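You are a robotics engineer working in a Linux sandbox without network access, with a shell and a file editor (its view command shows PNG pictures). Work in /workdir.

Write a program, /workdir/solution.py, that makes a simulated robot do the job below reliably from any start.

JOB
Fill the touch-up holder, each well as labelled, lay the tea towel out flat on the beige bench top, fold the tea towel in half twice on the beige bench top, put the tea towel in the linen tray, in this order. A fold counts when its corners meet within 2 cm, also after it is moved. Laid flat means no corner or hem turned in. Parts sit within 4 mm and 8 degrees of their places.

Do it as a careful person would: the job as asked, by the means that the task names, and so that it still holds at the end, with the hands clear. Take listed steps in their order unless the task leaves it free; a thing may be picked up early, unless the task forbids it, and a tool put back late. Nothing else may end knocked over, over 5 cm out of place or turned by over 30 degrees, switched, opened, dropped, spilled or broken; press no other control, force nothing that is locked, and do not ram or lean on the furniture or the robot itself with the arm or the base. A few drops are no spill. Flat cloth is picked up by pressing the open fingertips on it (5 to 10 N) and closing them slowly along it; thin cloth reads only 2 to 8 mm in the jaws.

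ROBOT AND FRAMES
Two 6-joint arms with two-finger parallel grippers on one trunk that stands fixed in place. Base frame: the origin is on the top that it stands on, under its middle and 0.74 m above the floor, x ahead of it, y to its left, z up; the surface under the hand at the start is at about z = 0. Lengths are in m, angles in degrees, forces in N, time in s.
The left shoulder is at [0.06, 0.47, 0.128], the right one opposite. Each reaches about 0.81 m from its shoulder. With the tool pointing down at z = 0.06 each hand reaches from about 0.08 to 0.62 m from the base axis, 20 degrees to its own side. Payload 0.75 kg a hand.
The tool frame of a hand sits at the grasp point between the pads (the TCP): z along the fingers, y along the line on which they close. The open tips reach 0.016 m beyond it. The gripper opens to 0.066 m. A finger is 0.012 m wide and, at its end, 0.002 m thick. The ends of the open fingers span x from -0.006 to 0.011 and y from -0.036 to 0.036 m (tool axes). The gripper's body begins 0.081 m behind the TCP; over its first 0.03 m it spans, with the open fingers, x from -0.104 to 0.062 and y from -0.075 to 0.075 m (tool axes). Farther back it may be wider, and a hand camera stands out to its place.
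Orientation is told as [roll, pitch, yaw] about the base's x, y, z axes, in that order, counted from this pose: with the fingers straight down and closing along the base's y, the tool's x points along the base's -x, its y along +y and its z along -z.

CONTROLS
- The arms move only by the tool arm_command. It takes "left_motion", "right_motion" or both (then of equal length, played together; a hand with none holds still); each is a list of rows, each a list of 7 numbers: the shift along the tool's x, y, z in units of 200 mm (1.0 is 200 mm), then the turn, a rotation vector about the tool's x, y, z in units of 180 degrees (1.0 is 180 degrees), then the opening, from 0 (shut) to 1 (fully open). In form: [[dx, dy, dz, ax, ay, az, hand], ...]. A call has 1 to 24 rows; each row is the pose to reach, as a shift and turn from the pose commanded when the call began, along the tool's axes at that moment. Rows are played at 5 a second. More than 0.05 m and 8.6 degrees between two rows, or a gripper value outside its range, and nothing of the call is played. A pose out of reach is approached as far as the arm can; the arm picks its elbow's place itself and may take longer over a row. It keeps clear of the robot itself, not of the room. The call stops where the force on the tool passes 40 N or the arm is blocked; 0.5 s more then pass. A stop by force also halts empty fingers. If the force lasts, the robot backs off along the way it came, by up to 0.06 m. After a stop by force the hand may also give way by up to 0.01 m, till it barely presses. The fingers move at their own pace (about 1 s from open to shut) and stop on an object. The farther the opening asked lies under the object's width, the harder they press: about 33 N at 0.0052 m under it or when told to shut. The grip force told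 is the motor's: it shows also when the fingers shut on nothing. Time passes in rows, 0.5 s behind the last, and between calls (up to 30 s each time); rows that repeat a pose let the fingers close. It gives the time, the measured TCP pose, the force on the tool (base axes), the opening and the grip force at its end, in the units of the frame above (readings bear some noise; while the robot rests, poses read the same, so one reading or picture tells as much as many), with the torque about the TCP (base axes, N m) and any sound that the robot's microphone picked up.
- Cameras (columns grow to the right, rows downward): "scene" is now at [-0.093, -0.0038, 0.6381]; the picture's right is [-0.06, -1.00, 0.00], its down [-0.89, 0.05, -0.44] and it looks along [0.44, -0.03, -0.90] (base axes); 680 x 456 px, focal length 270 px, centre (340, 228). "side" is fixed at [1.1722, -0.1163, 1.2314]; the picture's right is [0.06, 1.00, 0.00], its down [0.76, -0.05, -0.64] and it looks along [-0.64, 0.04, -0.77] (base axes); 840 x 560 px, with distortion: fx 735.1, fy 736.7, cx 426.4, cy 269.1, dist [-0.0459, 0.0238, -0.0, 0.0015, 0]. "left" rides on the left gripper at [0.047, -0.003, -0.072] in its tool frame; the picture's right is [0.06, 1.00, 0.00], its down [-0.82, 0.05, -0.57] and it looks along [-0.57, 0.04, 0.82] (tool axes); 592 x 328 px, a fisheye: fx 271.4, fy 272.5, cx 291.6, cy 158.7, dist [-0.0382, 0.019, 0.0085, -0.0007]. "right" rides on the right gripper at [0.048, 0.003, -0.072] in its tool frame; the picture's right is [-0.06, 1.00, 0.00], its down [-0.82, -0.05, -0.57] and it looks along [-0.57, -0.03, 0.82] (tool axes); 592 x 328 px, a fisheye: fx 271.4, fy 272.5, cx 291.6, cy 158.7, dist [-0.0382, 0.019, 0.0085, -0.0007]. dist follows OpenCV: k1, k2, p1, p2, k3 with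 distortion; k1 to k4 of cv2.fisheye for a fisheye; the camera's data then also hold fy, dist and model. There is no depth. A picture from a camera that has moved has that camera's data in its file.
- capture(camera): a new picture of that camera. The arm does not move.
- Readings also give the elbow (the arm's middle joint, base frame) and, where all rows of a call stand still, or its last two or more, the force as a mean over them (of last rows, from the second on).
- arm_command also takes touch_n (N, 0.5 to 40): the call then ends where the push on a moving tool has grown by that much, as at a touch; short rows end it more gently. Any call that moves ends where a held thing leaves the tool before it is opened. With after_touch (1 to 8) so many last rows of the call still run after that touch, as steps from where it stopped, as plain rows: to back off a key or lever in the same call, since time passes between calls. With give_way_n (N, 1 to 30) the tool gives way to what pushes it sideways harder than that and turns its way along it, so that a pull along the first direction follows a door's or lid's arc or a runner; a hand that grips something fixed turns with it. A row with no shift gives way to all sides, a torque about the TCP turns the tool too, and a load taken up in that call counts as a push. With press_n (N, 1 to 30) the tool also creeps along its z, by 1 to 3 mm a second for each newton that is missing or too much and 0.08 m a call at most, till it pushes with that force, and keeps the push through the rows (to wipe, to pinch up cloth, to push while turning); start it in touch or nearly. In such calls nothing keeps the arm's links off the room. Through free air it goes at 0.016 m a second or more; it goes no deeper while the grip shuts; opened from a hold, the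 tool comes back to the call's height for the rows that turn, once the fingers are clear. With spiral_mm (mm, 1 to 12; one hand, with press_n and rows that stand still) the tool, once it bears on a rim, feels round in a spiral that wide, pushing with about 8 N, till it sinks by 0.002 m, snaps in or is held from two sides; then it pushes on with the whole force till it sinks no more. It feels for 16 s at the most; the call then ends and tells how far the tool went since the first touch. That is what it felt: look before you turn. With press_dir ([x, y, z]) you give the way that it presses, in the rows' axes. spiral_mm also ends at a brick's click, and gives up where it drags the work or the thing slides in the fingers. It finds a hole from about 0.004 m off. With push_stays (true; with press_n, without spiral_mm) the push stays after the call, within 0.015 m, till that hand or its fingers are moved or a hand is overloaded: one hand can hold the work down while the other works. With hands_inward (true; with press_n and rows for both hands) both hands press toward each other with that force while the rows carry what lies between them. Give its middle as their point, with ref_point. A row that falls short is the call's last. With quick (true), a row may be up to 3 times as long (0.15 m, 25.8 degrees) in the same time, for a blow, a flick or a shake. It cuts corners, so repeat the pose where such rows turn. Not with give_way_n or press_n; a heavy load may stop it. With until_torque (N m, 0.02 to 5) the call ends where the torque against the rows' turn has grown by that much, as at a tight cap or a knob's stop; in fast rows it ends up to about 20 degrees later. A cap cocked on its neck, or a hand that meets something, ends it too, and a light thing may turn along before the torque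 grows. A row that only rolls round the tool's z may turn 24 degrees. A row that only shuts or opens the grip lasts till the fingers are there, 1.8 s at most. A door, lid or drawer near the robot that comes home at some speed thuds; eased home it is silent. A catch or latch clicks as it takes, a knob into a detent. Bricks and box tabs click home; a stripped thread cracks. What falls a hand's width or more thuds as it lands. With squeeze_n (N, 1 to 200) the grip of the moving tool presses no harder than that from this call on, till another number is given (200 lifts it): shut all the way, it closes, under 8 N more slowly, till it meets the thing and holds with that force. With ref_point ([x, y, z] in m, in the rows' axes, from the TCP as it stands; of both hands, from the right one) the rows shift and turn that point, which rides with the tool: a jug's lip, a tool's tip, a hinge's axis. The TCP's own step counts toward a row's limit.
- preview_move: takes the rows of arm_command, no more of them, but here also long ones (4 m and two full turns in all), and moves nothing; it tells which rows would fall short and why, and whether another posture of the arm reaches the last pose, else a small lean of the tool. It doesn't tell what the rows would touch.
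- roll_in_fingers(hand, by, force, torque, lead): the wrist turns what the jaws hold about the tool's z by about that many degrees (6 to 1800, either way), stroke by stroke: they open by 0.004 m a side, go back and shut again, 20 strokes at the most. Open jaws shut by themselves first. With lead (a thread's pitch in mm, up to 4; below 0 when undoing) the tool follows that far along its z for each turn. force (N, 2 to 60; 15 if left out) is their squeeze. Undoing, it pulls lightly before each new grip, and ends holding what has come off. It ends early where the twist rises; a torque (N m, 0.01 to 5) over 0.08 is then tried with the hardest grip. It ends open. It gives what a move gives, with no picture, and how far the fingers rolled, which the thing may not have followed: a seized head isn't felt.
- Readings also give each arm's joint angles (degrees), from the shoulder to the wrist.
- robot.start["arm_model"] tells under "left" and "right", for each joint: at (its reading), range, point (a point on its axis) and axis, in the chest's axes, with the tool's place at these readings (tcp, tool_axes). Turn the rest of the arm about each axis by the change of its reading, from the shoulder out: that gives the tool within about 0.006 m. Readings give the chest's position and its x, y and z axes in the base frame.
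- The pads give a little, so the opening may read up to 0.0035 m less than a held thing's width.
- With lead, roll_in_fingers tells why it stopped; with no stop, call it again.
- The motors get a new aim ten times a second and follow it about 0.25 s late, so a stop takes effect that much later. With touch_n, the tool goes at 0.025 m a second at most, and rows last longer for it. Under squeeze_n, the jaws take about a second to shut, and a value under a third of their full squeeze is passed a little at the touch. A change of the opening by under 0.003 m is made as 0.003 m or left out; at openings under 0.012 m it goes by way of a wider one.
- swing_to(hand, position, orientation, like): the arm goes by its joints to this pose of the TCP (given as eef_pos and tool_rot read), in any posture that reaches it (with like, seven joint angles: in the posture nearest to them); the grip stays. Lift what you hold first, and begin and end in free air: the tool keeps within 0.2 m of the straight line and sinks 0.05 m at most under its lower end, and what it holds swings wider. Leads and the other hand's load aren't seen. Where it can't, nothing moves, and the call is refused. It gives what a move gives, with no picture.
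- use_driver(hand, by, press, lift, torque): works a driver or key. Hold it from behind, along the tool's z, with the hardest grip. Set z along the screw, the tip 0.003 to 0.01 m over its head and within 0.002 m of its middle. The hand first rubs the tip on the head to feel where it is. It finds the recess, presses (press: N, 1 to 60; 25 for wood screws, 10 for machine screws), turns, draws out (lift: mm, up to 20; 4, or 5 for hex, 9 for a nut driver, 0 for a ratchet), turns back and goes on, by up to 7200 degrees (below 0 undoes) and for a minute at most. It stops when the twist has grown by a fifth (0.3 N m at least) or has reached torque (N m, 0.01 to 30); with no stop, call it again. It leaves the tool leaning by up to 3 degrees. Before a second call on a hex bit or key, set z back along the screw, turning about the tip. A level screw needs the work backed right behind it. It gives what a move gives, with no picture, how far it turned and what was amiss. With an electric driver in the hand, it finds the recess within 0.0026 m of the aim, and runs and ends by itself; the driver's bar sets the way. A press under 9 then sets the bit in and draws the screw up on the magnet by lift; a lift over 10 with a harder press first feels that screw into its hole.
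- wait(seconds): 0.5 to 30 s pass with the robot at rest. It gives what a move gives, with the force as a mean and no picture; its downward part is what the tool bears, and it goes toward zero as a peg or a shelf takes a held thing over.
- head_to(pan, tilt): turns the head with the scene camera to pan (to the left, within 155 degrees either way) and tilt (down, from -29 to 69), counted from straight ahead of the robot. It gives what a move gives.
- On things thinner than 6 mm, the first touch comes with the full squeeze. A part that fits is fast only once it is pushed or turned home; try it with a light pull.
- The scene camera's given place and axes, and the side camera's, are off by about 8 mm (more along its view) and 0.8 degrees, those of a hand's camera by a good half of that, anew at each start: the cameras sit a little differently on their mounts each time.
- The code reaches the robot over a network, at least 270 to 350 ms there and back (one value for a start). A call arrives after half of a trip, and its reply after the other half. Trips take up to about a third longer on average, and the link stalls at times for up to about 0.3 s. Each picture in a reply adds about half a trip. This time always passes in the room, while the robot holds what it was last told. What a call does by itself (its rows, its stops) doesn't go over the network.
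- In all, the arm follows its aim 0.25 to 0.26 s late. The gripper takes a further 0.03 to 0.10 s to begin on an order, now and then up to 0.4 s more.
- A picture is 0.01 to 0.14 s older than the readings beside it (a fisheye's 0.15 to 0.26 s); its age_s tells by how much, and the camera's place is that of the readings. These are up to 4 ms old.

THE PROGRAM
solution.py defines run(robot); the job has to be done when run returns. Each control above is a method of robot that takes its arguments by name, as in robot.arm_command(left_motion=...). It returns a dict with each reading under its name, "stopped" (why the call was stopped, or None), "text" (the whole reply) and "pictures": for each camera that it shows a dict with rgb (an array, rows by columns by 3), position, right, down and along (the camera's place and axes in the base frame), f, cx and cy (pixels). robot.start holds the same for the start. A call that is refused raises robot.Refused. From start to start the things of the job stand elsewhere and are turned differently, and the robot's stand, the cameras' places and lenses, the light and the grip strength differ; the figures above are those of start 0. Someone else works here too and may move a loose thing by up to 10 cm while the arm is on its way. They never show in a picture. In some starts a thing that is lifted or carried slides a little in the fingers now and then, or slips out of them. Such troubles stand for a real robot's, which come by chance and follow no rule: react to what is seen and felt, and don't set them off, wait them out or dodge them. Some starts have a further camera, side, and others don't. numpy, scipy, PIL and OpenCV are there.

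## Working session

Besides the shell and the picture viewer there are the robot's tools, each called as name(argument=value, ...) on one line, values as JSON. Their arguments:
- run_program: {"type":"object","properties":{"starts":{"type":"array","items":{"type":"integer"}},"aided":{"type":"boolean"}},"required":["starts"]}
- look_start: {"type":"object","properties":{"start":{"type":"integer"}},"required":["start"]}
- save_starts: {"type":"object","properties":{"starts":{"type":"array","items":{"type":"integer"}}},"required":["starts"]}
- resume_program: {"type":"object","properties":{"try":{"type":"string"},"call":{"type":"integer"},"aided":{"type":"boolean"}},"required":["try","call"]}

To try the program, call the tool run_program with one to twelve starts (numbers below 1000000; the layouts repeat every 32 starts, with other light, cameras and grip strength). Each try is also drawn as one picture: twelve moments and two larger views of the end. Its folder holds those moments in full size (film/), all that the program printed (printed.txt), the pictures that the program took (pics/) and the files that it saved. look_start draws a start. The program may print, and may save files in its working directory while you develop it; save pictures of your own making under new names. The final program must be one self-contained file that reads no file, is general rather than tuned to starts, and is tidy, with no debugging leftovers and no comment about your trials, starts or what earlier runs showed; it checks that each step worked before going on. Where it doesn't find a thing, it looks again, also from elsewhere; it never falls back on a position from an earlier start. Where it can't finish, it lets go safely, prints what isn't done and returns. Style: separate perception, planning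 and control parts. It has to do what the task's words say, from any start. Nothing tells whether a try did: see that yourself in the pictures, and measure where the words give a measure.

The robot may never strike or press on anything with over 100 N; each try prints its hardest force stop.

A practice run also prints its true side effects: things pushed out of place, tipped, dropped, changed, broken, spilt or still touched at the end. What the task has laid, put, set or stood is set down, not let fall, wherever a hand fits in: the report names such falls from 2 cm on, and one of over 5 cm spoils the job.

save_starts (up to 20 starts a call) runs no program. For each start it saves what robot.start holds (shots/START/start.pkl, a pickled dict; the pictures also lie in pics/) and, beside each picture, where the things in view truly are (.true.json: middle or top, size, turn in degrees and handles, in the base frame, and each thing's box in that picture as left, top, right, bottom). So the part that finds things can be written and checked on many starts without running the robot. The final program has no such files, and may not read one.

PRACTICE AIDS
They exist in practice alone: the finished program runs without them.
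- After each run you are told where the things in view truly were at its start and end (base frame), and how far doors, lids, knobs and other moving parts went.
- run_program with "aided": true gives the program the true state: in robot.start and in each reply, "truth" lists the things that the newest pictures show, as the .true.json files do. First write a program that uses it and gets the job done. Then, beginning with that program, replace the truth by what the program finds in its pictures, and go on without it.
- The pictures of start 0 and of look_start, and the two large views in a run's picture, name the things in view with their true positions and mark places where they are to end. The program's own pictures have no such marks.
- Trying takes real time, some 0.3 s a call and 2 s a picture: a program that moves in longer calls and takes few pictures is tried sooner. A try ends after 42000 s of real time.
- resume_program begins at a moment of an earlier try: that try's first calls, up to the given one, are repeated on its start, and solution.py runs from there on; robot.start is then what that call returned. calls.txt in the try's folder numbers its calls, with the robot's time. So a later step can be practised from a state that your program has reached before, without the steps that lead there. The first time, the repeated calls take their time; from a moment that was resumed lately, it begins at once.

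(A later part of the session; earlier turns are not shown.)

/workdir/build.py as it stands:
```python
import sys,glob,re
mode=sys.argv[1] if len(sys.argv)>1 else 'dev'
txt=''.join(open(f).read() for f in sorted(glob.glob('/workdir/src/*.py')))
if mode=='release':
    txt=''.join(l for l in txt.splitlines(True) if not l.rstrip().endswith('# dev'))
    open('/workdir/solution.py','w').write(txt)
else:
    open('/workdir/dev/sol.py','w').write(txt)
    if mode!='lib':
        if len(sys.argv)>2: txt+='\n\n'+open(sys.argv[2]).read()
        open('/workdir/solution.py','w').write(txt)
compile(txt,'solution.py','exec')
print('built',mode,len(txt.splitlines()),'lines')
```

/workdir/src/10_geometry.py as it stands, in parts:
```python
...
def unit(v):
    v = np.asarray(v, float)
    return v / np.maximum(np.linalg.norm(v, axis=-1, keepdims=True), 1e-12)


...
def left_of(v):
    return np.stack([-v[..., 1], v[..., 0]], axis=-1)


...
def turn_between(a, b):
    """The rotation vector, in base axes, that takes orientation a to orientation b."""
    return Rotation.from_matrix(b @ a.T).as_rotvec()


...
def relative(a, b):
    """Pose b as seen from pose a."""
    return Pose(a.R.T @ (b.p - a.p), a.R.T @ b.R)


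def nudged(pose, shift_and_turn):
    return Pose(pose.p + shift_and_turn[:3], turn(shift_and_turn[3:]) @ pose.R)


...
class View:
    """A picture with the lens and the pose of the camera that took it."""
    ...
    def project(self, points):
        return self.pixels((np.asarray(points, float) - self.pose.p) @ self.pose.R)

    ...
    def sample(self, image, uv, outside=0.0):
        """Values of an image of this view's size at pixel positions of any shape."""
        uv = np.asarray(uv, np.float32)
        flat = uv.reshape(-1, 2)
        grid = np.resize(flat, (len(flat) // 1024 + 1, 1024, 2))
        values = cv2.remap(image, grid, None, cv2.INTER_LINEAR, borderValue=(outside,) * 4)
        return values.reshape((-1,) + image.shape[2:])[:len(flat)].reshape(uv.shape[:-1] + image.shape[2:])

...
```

View /workdir/runs/005_start14/film.png

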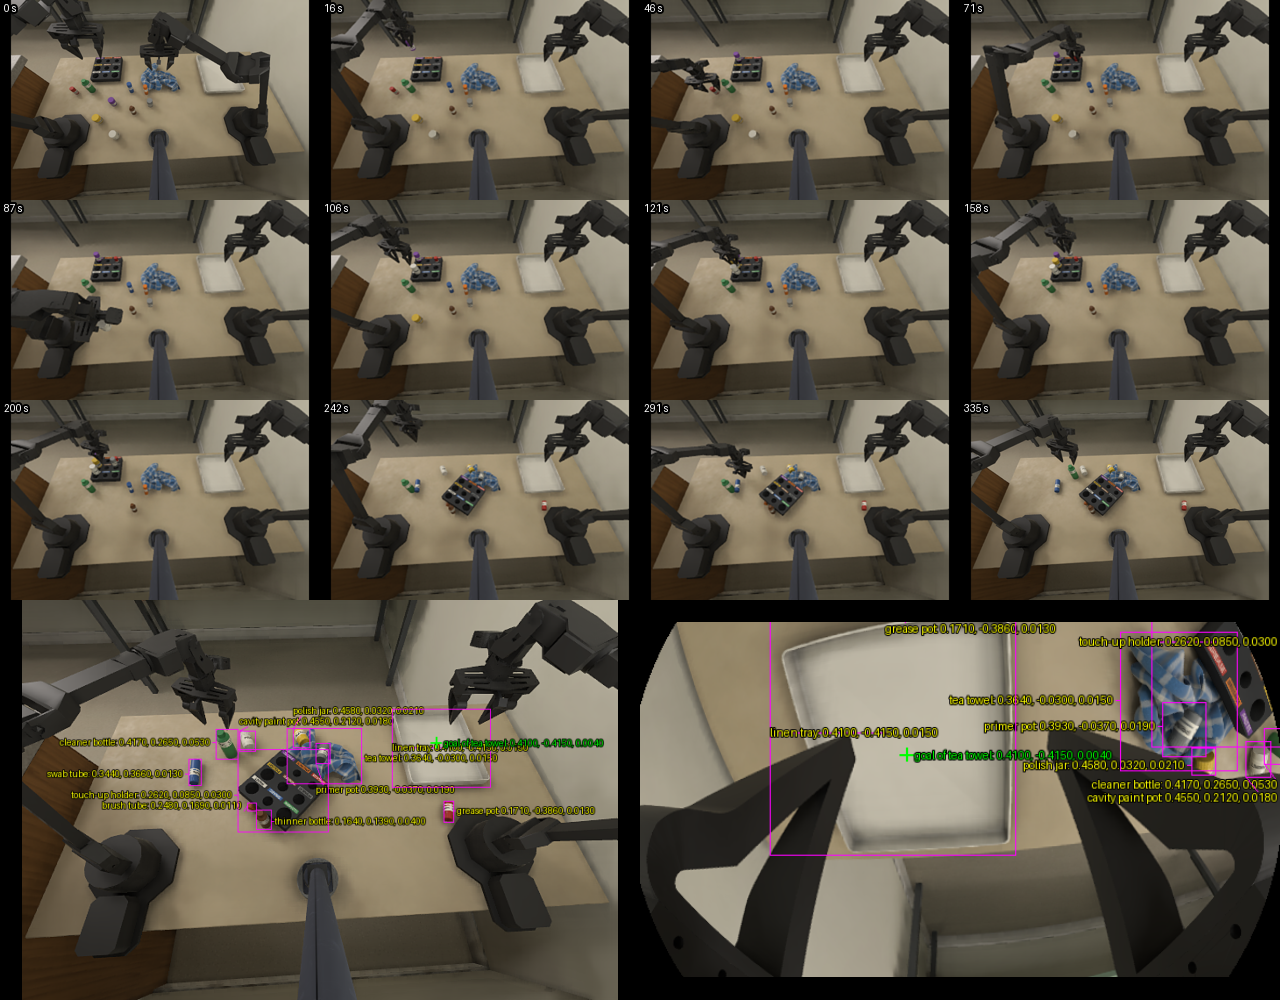

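```bash
cd /workdir; grep -A13 "RESULT polish" runs/005_start14/log.txt | cut -c1-330 | tail -7;  grep -A3 "RESULT primer" runs/005_start14/log.txt | cut -c1-400; python3 - <<'E'
import pickle,cv2,numpy as np
th,LOG=pickle.load(open('runs/005_start14/log.pkl','rb'))
rows=[]
for k in (0,1,2,4,8):
    rows.append(np.hstack([LOG[k*7+j]['cap']['pictures']['left']['rgb'][:230,140:440,::-1] for j in (0,1,3,4,5)]))
cv2.imwrite('tmp/a.png',np.vstack(rows))
E
```

```text
left cmd [0.47  0.26  0.085] err [-1.2 -0.3 -0.8] [0.1, 0.5, -20.0] F [0.6, 0.1, 1.7] gap 0.0254 17.4 stop None t 159.8 real 1.4
left cmd [0.47  0.26  0.085] err [ -2.5   4.3 -14.3] [-0.7, -0.1, -19.7] F [-0.8, -4.3, 11.0] gap 0.0239 17.9 stop None t 178.5 real 23.1
['chest position: [-0.0001, 0.0002, 0.128]', 'chest axes: [[1.0, 0.0, 0.0002], [0.0, 1.0, 0.0001], [-0.0002, -0.0001, 1.0]]', 'head pan, tilt: [-2.5, 64.1]']
left cmd [0.4675 0.2643 0.0707] err [ 2.4  8.3 -1.1] [-0.2, 0.4, -19.1] F [-0.6, -0.2, 0.8] gap 0.0437 0.0 stop None t 180.5 real 1.5
left cmd [0.4675 0.2643 0.17  ] err [  2.    9.4 -21. ] [0.2, 3.0, -19.2] F [0.2, 0.1, -2.4] gap 0.0437 0.0 stop None t 182.1 real 0.8
left cmd [0.4675 0.2643 0.17  ] err [  2.8   8.9 -17.6] [0.2, 2.8, -19.2] F [-1.1, 0.2, -2.3] gap 0.0657 0.2 stop None t 183.9 real 0.8
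RESULT primer pot [0.47 0.26 0.  ] [([0.49, 0.265, 0.062], 0)]
RESULT primer pot [0.47 0.26 0.  ] [([0.49, 0.265, 0.062], 0)]
['t: 185.8', 'left_eef_pos: [0.161, 0.1323, 0.1579]', 'left_tool_rot: [0.0, 2.3, -73.0]'] head pan, tilt: [-2.5, 64.1]
left cmd [0.159 0.133 0.12 ] err [-0.2  1.  -0.2] [0.0, 0.1, -73.7] F [-0.5, 0.0, 2.5] gap 0.0657 0.2 stop None t 187.2 real 0.7
left cmd [0.159 0.133 0.068] err [-0.5  0.3  0.2] [-0.1, 0.1, -73.8] F [0.6, 0.4, 2.4] gap 0.0657 0.0 stop None t 189.0 real 0.8
```

View /workdir/tmp/a.png

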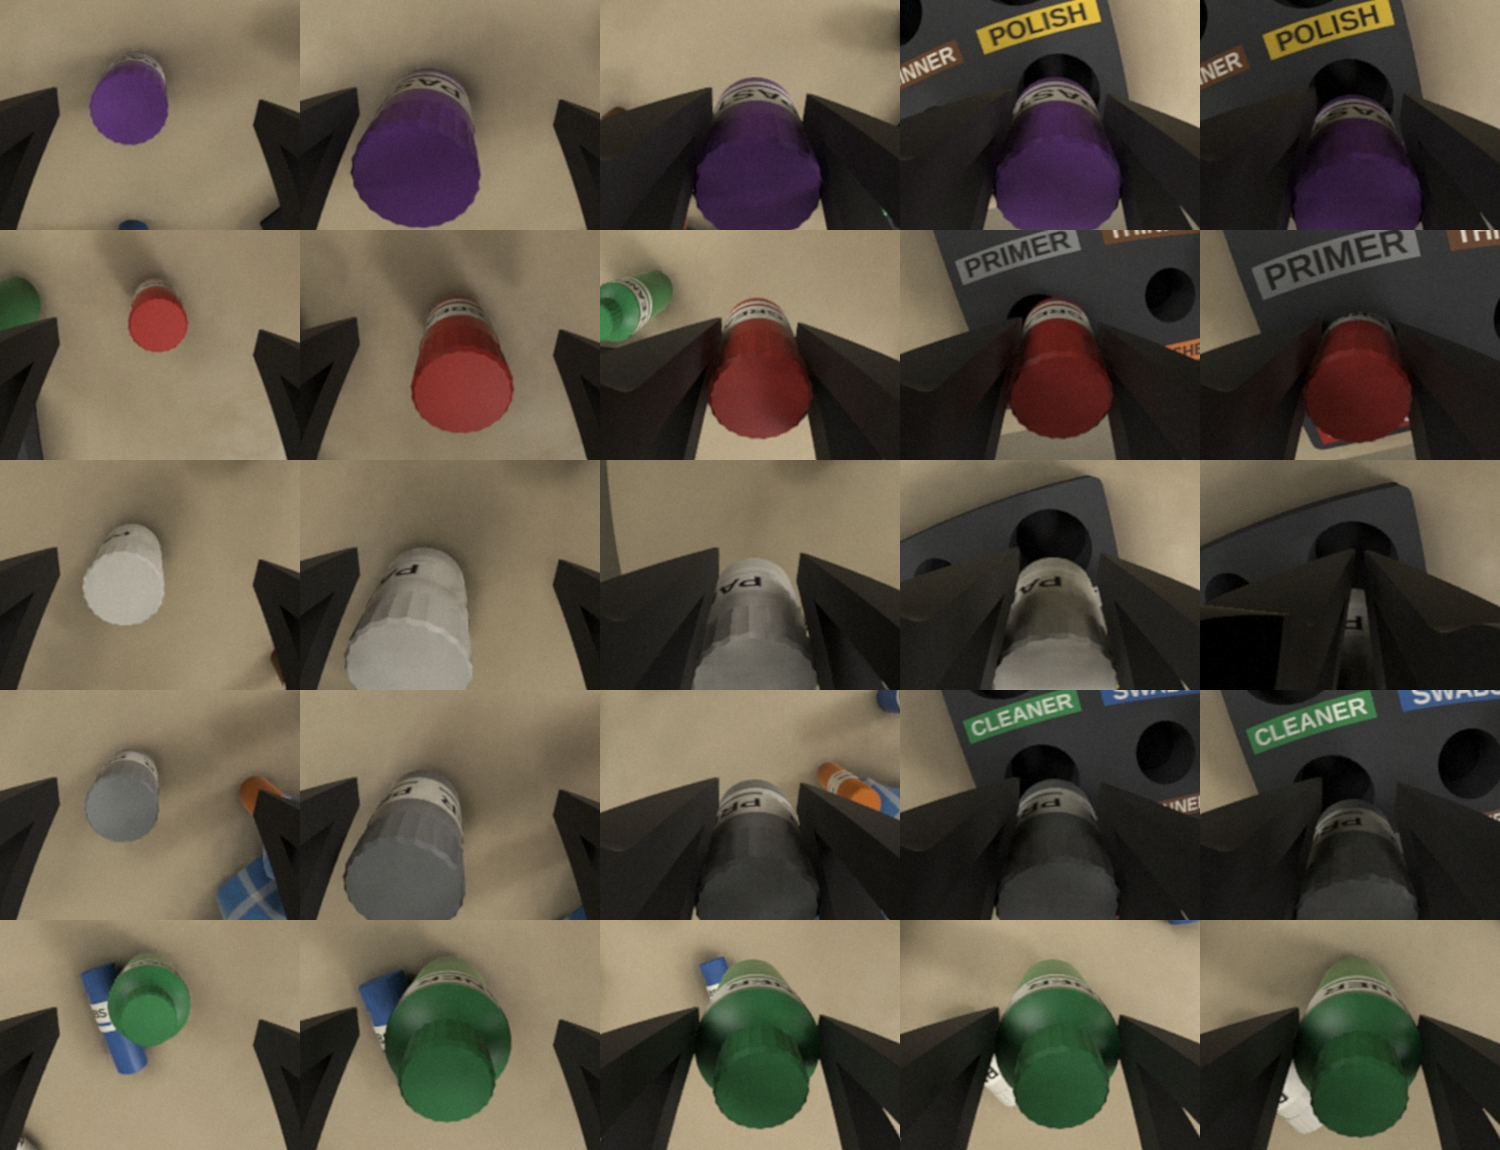

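```bash
cd /workdir; grep -A22 "RESULT primer" runs/005_start14/log.txt | cut -c1-360 | tail -18; grep -n "56\." runs/005_start14/log.txt | head -3 | cut -c1-300; cat runs/005_start14/printed.txt | head
```

```text
left cmd [0.159 0.133 0.21 ] err [  1.2   0.  -15.5] [-0.1, 2.4, -73.7] F [0.1, 0.5, -2.6] gap 0.0 0.0 stop None t 195.1 real 1.2
left cmd [0.47 0.32 0.2 ] err [-1.5  1.2 -5.4] [0.0, 0.6, -20.3] F [-5.5, 0.6, -2.4] gap 0.0 0.1 stop None t 198.5 real 1.9
left cmd [0.47  0.32  0.105] err [-0.6  1.1 -1.8] [0.0, 0.3, -20.2] F [1.5, 0.7, 1.8] gap 0.0 0.1 stop None t 200.1 real 0.9
left cmd [0.47  0.32  0.105] err [  0.9  -3.8 -78.4] [0.1, -0.4, -20.6] F [0.0, -0.4, -0.1] gap 0.0 0.1 stop stopped in row 3 (left hand): it sank and bears again, or is held from two sides; the commanded pose is now the measured one t 214.9 real 16.3
['chest axes: [[1.0, 0.0, 0.0], [0.0, 1.0, 0.0], [0.0, 0.0, 1.0]]', 'head pan, tilt: [-2.5, 64.1]', 'stopped in row 3 (left hand): it sank and bears again, or is held from two sides; the commanded pose is now the measured one']
left cmd [0.4709 0.3162 0.0266] err [-0.4 -1.4  0.2] [0.2, -0.4, -21.1] F [-3.1, -1.5, 0.5] gap 0.0028 0.0 stop None t 221.4 real 8.0
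left cmd [0.4709 0.3162 0.17  ] err [ -3.3   0.3 -26.5] [0.1, 3.1, -20.7] F [1.2, -0.5, -11.0] gap 0.0047 0.0 stop None t 223.2 real 2.8
left cmd [0.4709 0.3162 0.17  ] err [ -2.5   0.2 -22.2] [0.1, 2.7, -20.7] F [4.3, -1.8, -9.8] gap 0.005 0.0 stop None t 229.5 real 8.6
RESULT thinner bottle [0.47 0.32 0.  ] [([0.174, 0.129, 0.04], 0)]
['t: 231.8', 'left_eef_pos: [0.2809, 0.0647, 0.1559]', 'left_tool_rot: [-0.1, 2.1, -61.3]'] head pan, tilt: [-2.5, 64.1]
left cmd [0.282 0.062 0.125] err [ -1.1   1.8 -10. ] [-0.1, 1.5, -61.4] F [-1.2, 0.6, -7.1] gap 0.005 0.1 stop None t 233.8 real 2.5
left cmd [0.282 0.062 0.073] err [ 0.6 -0.9 44.5] [-0.1, -2.5, -61.4] F [-0.1, 4.2, -1.4] gap 0.0056 0.1 stop stopped in row 3 (left hand): the force on the tool passed its limit at 56 N (the readings are from after the stop); the commanded pose is now the measured one t 235.6 real 3.7
left cmd [0.2826 0.0611 0.1175] err [ 0.5 -0.2  0.4] [0.0, -2.6, -61.4] F [1.6, 1.3, 0.6] gap 0.0 10.1 stop None t 237.2 real 3.1
left cmd [0.282 0.062 0.215] err [ -0.8   1.9 -15.4] [0.0, -0.8, -61.4] F [1.1, 1.3, -2.2] gap 0.0 9.9 stop None t 239.2 real 5.8
left cmd [0.531 0.32  0.205] err [-2.5  1.4 -6.4] [-2.3, -1.5, -20.4] F [-6.8, 1.7, -2.7] gap 0.0 9.6 stop None t 242.4 real 2.3
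left cmd [0.531 0.32  0.11 ] err [ 1.  -1.3 -1.1] [-2.3, -1.9, -20.0] F [1.1, 0.2, 1.9] gap 0.0 9.7 stop None t 244.0 real 1.0
left cmd [0.531 0.32  0.11 ] err [  1.7  -5.9 -83.2] [-2.3, -1.6, -20.0] F [-1.1, 0.9, 0.9] gap 0.0 10.1 stop None t 257.2 real 6.8
['chest axes: [[1.0, 0.0, 0.0], [0.0, 1.0, 0.0], [0.0, 0.0, 1.0]]', 'head pan, tilt: [-2.5, 64.1]', 'stops so far: 1, the hardest at 56 N']
21:left cmd [0.531 0.26  0.08 ] err [ 0.   2.3 -2.9] [-0.1, 0.5, -19.7] F [1.0, -1.2, 1.9] gap 0.0236 18.2 stop None t 56.4 real 1.3
```

```bash
cd /workdir; python3 - <<'E'
import pickle,cv2,numpy as np
th,LOG=pickle.load(open('runs/005_start14/log.pkl','rb'))
ims=[LOG[k*7+j]['cap']['pictures']['left']['rgb'] for k in range(5) for j in (0,1)]
im=np.median(ims,0)
im=(255*(im/255)**0.5).astype(np.uint8)[...,::-1]
a=cv2.resize(im[70:170,140:240],None,fx=7,fy=7,interpolation=cv2.INTER_CUBIC); b=cv2.resize(im[70:170,360:460],None,fx=7,fy=7,interpolation=cv2.INTER_CUBIC)
c=cv2.resize(im,(1400,776))
cv2.imwrite('tmp/a.png',np.vstack([np.hstack([a,b])[100:600],c[150:]]))
print({k:v for k,v in LOG[0]['cap']['pictures']['left'].items() if k!='rgb'})
E
```

```text
{'position': array([0.19 , 0.29 , 0.169]), 'right': array([ 0.761 ,  0.6488, -0.0035]), 'down': array([ 0.5325, -0.6215,  0.5746]), 'along': array([ 0.3707, -0.4391, -0.8184]), 'f': 271.4, 'cx': 291.6, 'cy': 158.7, 'fy': 272.5, 'dist': array([-0.0382,  0.019 ,  0.0085, -0.0007]), 'model': 'fisheye', 'age_s': 0.247}
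```

View /workdir/tmp/a.png

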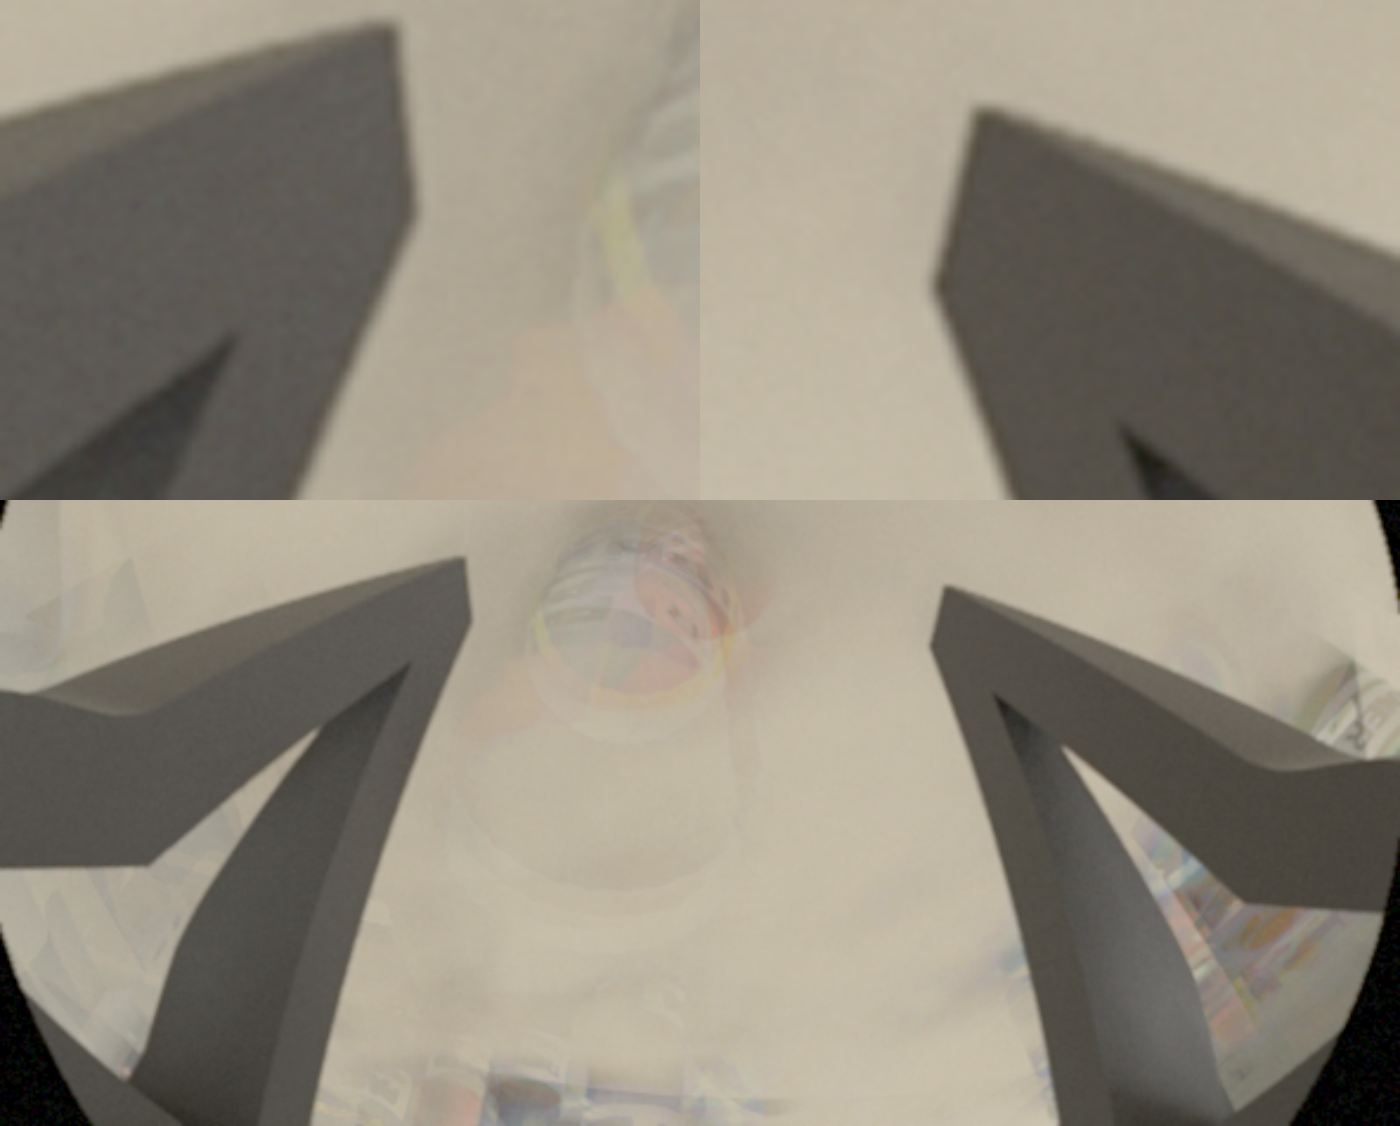

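```bash
cd /workdir; python3 build.py lib; cat > tmp/t6.py <<'E'
import sys; sys.path.insert(0,'/workdir/dev')
from sol import *
from scipy.sparse import lil_matrix
def rpy(v): return Rotation.from_euler('xyz',v,degrees=True).as_matrix()@FINGERS_DOWN
views=[]
for s in range(32):
    st=pickle.load(open(f'shots/{s}/start.pkl','rb'))
    for side in ('left','right'):
        v=View(st['pictures'][side]); T=Pose(np.array(st[side+'_eef_pos']),rpy(st[side+'_tool_rot']))
        v.mount=relative(T,v.given); v.side=side; views.append(v)
for side in ('left','right'):
    P=np.array([v.mount.p for v in views if v.side==side]); W=np.array([turn_between(views[side=='right'].mount.R,v.mount.R) for v in views if v.side==side])
    print(side,P.mean(0)*1000,P.std(0)*1000,np.degrees(W.std(0)))
# params: A(x,z,t) B(x,z,t) O(x,t,z) I(x,t,z)
def segs(m,gap=0.066):
    out=[]
    for sg in (-1,1):
        A=np.array([m[0],sg*(gap/2+m[1]),m[2]]); B=np.array([m[3],sg*(gap/2+m[1]),m[2]])
        A2=np.array([m[0],sg*(gap/2+m[8]),m[2]])
        O=np.array([m[4],sg*(gap/2+m[5]),-0.015]); I=np.array([m[6],sg*(gap/2+m[7]),-0.025])
        for (a,b,n,fl) in ((A,B,6,1),(O,A2,14,1),(B,I,14,1)):
            t=np.linspace(0.15,0.85,n)[:,None]; out.append((a+t*(b-a),np.tile(unit(b-a)*(-sg),(n,1))))
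    return np.vstack([o[0] for o in out]),np.vstack([o[1] for o in out])
m=np.array([0.006,0,0.016,-0.006,0.015,0.018,-0.012,0.0,0.002])
def measure(v,e,w):
    v.pose=nudged(v.mount,e); P,T=segs(m); uv=v.project(P); t=unit(v.project(P+T*1e-3)-uv); n=-left_of(t)
    g=np.sqrt(cv2.GaussianBlur(v.rgb.astype(np.float32).mean(2),(0,0),0.7))
    s=np.linspace(-w,w,41); val=v.sample(g**2,uv[:,None]+s[None,:,None]*n[:,None])
    d=np.gradient(ndimage.gaussian_filter1d(val,1.0/(s[1]-s[0]),axis=1,mode='nearest'),s,axis=1); j=d[:,1:-1].argmax(1)+1; i=np.arange(len(j))
    a,b,c=d[i,j-1],d[i,j],d[i,j+1]; off=s[j]+(s[1]-s[0])*np.clip(0.5*(a-c)/(a-2*b+c-1e-9),-1,1)
    return uv+off[:,None]*n,n,(b>6)&(j>1)&(j<39)
E=np.zeros((64,6)); sig=np.array([.003]*3+[.005]*3)
for w in (16,12,8,5,3,3):
    D=[measure(v,e,w) for v,e in zip(views,E)]
    def res(x):
        P,T=segs(x[:9]); o=[]
        for i,(v,(q,n,ok)) in enumerate(zip(views,D)):
            e=x[9+6*i:15+6*i]; v.pose=nudged(v.mount,e); r=((v.project(P)-q)*n).sum(1)*ok/(w/8)
            o+=[np.sign(r)*np.sqrt(np.log1p(r*r)),e/sig]
        return np.concatenate(o+[[x[1]/0.0003,(x[0]-x[3]-0.012)/0.001]])
    S=lil_matrix((64*74+2,9+384)); S[:,:9]=1
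    for i in range(64): S[74*i:74*i+74,9+6*i:15+6*i]=1
    r=least_squares(res,np.r_[m,E.ravel()],jac_sparsity=S,x_scale='jac',max_nfev=25,tr_options=dict(atol=1e-10,btol=1e-10)); m=r.x[:9]; E=r.x[9:].reshape(-1,6)
    print(w,m*1000,E.mean(0)*1000,E.std(0)*1000,np.mean([d[2].mean() for d in D]),np.median(abs(r.fun[r.fun!=0]))*w/8)
for s in (1,3,6,14): print(s,E[2*s]*1000)
v=views[28]; v.pose=nudged(v.mount,E[28]); im=cv2.resize(v.rgb[...,::-1],None,fx=2,fy=2)
for p in v.project(segs(m)[0]): cv2.circle(im,(int(p[0]*2+1),int(p[1]*2+1)),1,(0,0,255),-1)
cv2.imwrite('tmp/a.png',im)
E
time python3 tmp/t6.py
```

```text
built lib 244 lines
left [ 47.5029  -2.8267 -71.4727] [0.6058 0.5157 0.1358] [0.0565 0.0482 0.0386]
right [ 47.5315   2.8947 -71.9583] [0.3612 0.2168 0.3411] [0.0454 0.0517 0.0503]
16 [  9.6384  -0.4075  15.2658  -1.4518  15.1392  11.2127 -13.9863   2.6065  -3.8814] [ 0.0001  0.7429  0.0534 -0.1078  0.0348 -0.769 ] [2.939  2.4386 3.46   1.9523 0.7518 5.0335] 0.8226102941176471 0.29646388842423266
12 [  9.2594  -0.5506  15.3584  -1.0913  15.2364  12.7092 -13.3431   2.2565  -0.9269] [ 0.0001  0.8167  0.0124 -0.5023  0.0001 -0.1311] [3.2243 2.5296 3.6923 2.3557 1.0049 4.066 ] 0.9159007352941178 0.14484075712729141
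8 [  9.1286  -0.5311  15.4691  -1.0504  15.2563  12.8134 -13.4999   2.3683  -0.2104] [ 0.0002  0.797   0.0542 -0.786  -0.0047 -0.1705] [3.3222 2.5048 3.8437 2.9711 1.59   5.3227] 0.9299172794117647 0.10871346761634149
5 [  9.0918  -0.5599  15.3099  -0.9797  15.2676  12.7077 -13.5113   2.3859   0.0306] [ 0.0006  0.7861  0.0344 -1.1203 -0.0197 -0.3595] [3.3368 2.4725 3.8718 3.2249 2.6025 5.8234] 0.9198069852941176 0.08871934814825555
3 [  8.8944  -0.534   15.4118  -1.0114  15.1788  13.0387 -13.9163   2.5946   0.6165] [ 0.0023  0.7553  0.0713 -1.4935 -0.0515 -0.5458] [3.342  2.4624 3.9295 3.6982 3.8224 6.3206] 0.9159007352941178 0.07229706572831861
3 [  9.0815  -0.6455  15.0065  -0.8511  15.2454  12.6833 -13.5201   2.3952   0.2877] [ 0.0023  0.7537 -0.0388 -1.5677 -0.0734 -0.5822] [3.3287 2.4611 3.9634 3.6535 3.8187 6.2232] 0.9181985294117647 0.07350507949841134
1 [ 1.6011  0.9679 -4.6103 -0.6534  1.4133 -1.3415]
3 [  3.3778   1.0815   0.0172   4.4988  -0.0918 -12.0254]
6 [ 1.4699  2.8882 -2.0729 -2.3676  0.5068  3.9483]
14 [ 1.0504  5.9069 -9.4986  1.3444 -3.1412 -8.1243]
real	0m18.412s
user	0m16.906s
sys	0m0.580s
```

```bash
cd /workdir; cat > dev/util.py <<'E'
import sys; sys.path.insert(0,'/workdir/dev')
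from sol import *
import json,glob
NAMES=['cleaner bottle', 'swab tube', 'cavity paint pot', 'primer pot', 'thinner bottle', 'polish jar', 'grease pot', 'brush tube', 'sanding paste pot']
def start(s):
    st=pickle.load(open(f'/workdir/shots/{s}/start.pkl','rb')); th={}
    for f in glob.glob(f'/workdir/shots/{s}/pics/*.true.json'):
        for t in json.load(open(f))['things']: th[t['name']]=t
    return st,th
def rpy(v): return Rotation.from_euler('xyz',v,degrees=True).as_matrix()@FINGERS_DOWN
def montage(ims,cols,path='/workdir/tmp/a.png',scale=1,bgr=False):
    ims=[np.ascontiguousarray(i if i.ndim==3 else np.dstack([i]*3)) for i in ims]
    H=max(i.shape[0] for i in ims); W=max(i.shape[1] for i in ims)
    ims=[np.pad(i,((0,H-i.shape[0]),(0,W-i.shape[1]),(0,0))) for i in ims]
    while len(ims)%cols: ims.append(ims[0]*0)
    M=np.vstack([np.hstack(ims[i:i+cols]) for i in range(0,len(ims),cols)])
    if scale!=1: M=cv2.resize(M,None,fx=scale,fy=scale,interpolation=cv2.INTER_AREA if scale<1 else cv2.INTER_CUBIC)
    cv2.imwrite(path,M if bgr else M[...,::-1])
E
cat > tmp/t7.py <<'E'
from util import *
np.set_printoptions(precision=2)
ims=[]; B=[]
for s in range(32):
    st,th=start(s); v=View(st['pictures']['scene'])
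    g=np.stack(np.meshgrid(np.linspace(0.1,0.5,20),np.linspace(-0.3,0.4,30)),-1)
    b=np.median(v.sample(v.rgb,v.project(at(g,0))).reshape(-1,3),0); B.append(b)
    if s%3==0:
        for n in NAMES:
            uv=v.project(th[n]['centre']).astype(int); ims.append(np.clip(v.rgb[uv[1]-22:uv[1]+22,uv[0]-20:uv[0]+20]/b*[170,150,112],0,255).astype(np.uint8))
print(np.array(B).T)
montage([np.hstack(ims[i:i+9]) for i in range(0,len(ims),9)][:10],2,scale=2.1)
E
cd /workdir; export PYTHONPATH=/workdir/dev; python3 tmp/t7.py
```

```text
Traceback (most recent call last):
  File "/workdir/tmp/t7.py", line 1, in <module>
    from util import *
  File "/workdir/dev/util.py", line 2, in <module>
    from sol import *
  File "/workdir/dev/sol.py", line 9, in <module>
    import cv2
ModuleNotFoundError: No module named 'cv2'
```

View /workdir/tmp/a.png

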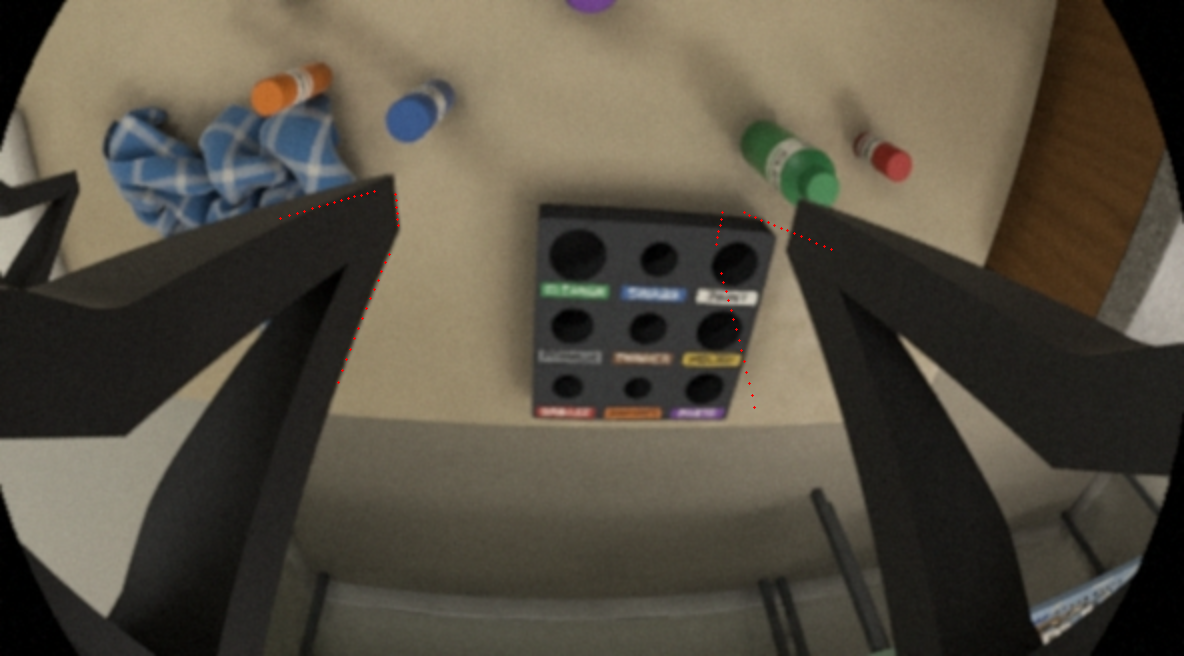

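```bash
cd /workdir; mv tmp/t7.py dev/t7.py; python3 dev/t7.py; python3 - <<'E'
s=open('/workdir/tmp/t6.py').read()
s=s.replace("m=np.array([0.006,0,0.016,-0.006,0.015,0.018,-0.012,0.0,0.002])","m=np.array([9.1,-0.3,15.4,-1,15.2,12.8,-13.5,2.4,0.3])/1000")
s=s.replace("for w in (16,12,8,5,3,3):","""G=np.stack(np.meshgrid(*[np.arange(-0.012,0.0121,0.001)]*3),-1).reshape(-1,3)
for i,v in enumerate(views):
    v.pose=v.mount; P,T=segs(m); n=-left_of(unit(v.project(P+T*1e-3)-v.project(P)))
    g=np.log(cv2.GaussianBlur(v.rgb.astype(np.float32).mean(2),(0,0),1.5)+10); uv=v.project(P[None]-G[:,None])
    sc=np.clip(v.sample(g,uv+3*n)-v.sample(g,uv-3*n),-0.5,0.5).mean(1); E[i,:3]=G[sc.argmax()]
for w in (5,3,3,3):""").replace("sig=np.array([.003]*3+[.005]*3)","sig=np.array([.004]*3+[.003]*3)").replace("r=((v.project(P)-q)*n).sum(1)*ok/(w/8)","r=((v.project(P)-q)*n).sum(1)*ok/(w/4)").replace("(x[0]-x[3]-0.012)/0.001]","(x[2]-0.016)/0.0002]")
open('/workdir/tmp/t6.py','w').write(s.replace("tmp/a.png","tmp/b.png"))
E
python3 tmp/t6.py
```

```text
[[126.  129.  133.  151.  123.  140.  145.  146.  131.  148.  152.  142.  160.  158.  152.  174.  147.  159.5 137.  172.  133.5 140.  165.5 142.  144.  150.  137.  167.  138.  155.  154.  140. ]
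 [119.  111.  118.5 133.  116.  122.  128.  127.  124.  135.  136.  128.  146.  142.  138.  155.  136.  140.  125.  153.  127.  123.  155.  125.  129.  133.5 122.5 150.  131.  138.  136.  129. ]
 [101.   89.   94.   98.   96.   96.  100.   97.  105.  107.  107.  104.  121.  112.  110.  128.  110.  109.   99.  125.  105.   97.  127.   99.  113.  106.   96.5 121.  108.  108.  108.  105. ]]
left [ 47.5029  -2.8267 -71.4727] [0.6058 0.5157 0.1358] [0.0565 0.0482 0.0386]
right [ 47.5315   2.8947 -71.9583] [0.3612 0.2168 0.3411] [0.0454 0.0517 0.0503]
5 [  8.7091  -0.1867  15.9879  -1.0467  14.6921  15.8795 -15.1923   3.5181   1.8572] [ 0.0004  0.6441  0.3228 -0.1477  0.0033 -0.1138] [4.082  2.6556 3.7234 1.7738 0.4378 3.2561] 0.954733455882353 0.06840264088947129
3 [  8.9706  -0.1865  15.9766  -1.0476  14.9012  15.1407 -14.9307   3.3806   0.9628] [ 0.0015  0.6348  0.2828 -0.321  -0.002  -0.1093] [4.0523 2.6129 3.7676 2.3538 0.927  4.4135] 0.9501378676470589 0.05437970161442224
3 [  8.9923  -0.1776  15.9578  -1.0638  15.0222  14.684  -14.6846   3.255    0.82  ] [ 0.0016  0.6376  0.2258 -0.3493 -0.0028 -0.0756] [4.0427 2.6025 3.7822 2.3596 0.948  4.4309] 0.9510569852941178 0.05441549517395579
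3 [  8.9865  -0.1776  15.9577  -1.0613  15.0365  14.6319 -14.6967   3.2605   0.8407] [ 0.0016  0.6379  0.2261 -0.3381 -0.0028 -0.0798] [4.043  2.6028 3.7814 2.3542 0.9406 4.4346] 0.9505974264705883 0.054347367802143026
1 [ 2.1506  1.0191 -4.9382 -0.0044  0.5909 -1.1191]
3 [ 3.9396  1.3397 -0.2529  5.2509 -0.1389 -8.7738]
6 [ 2.0331  2.8072 -2.2909 -2.0096 -0.0795  2.5854]
14 [-8.9869 -0.7732  8.6715 -1.1562  0.038   2.2856]
```

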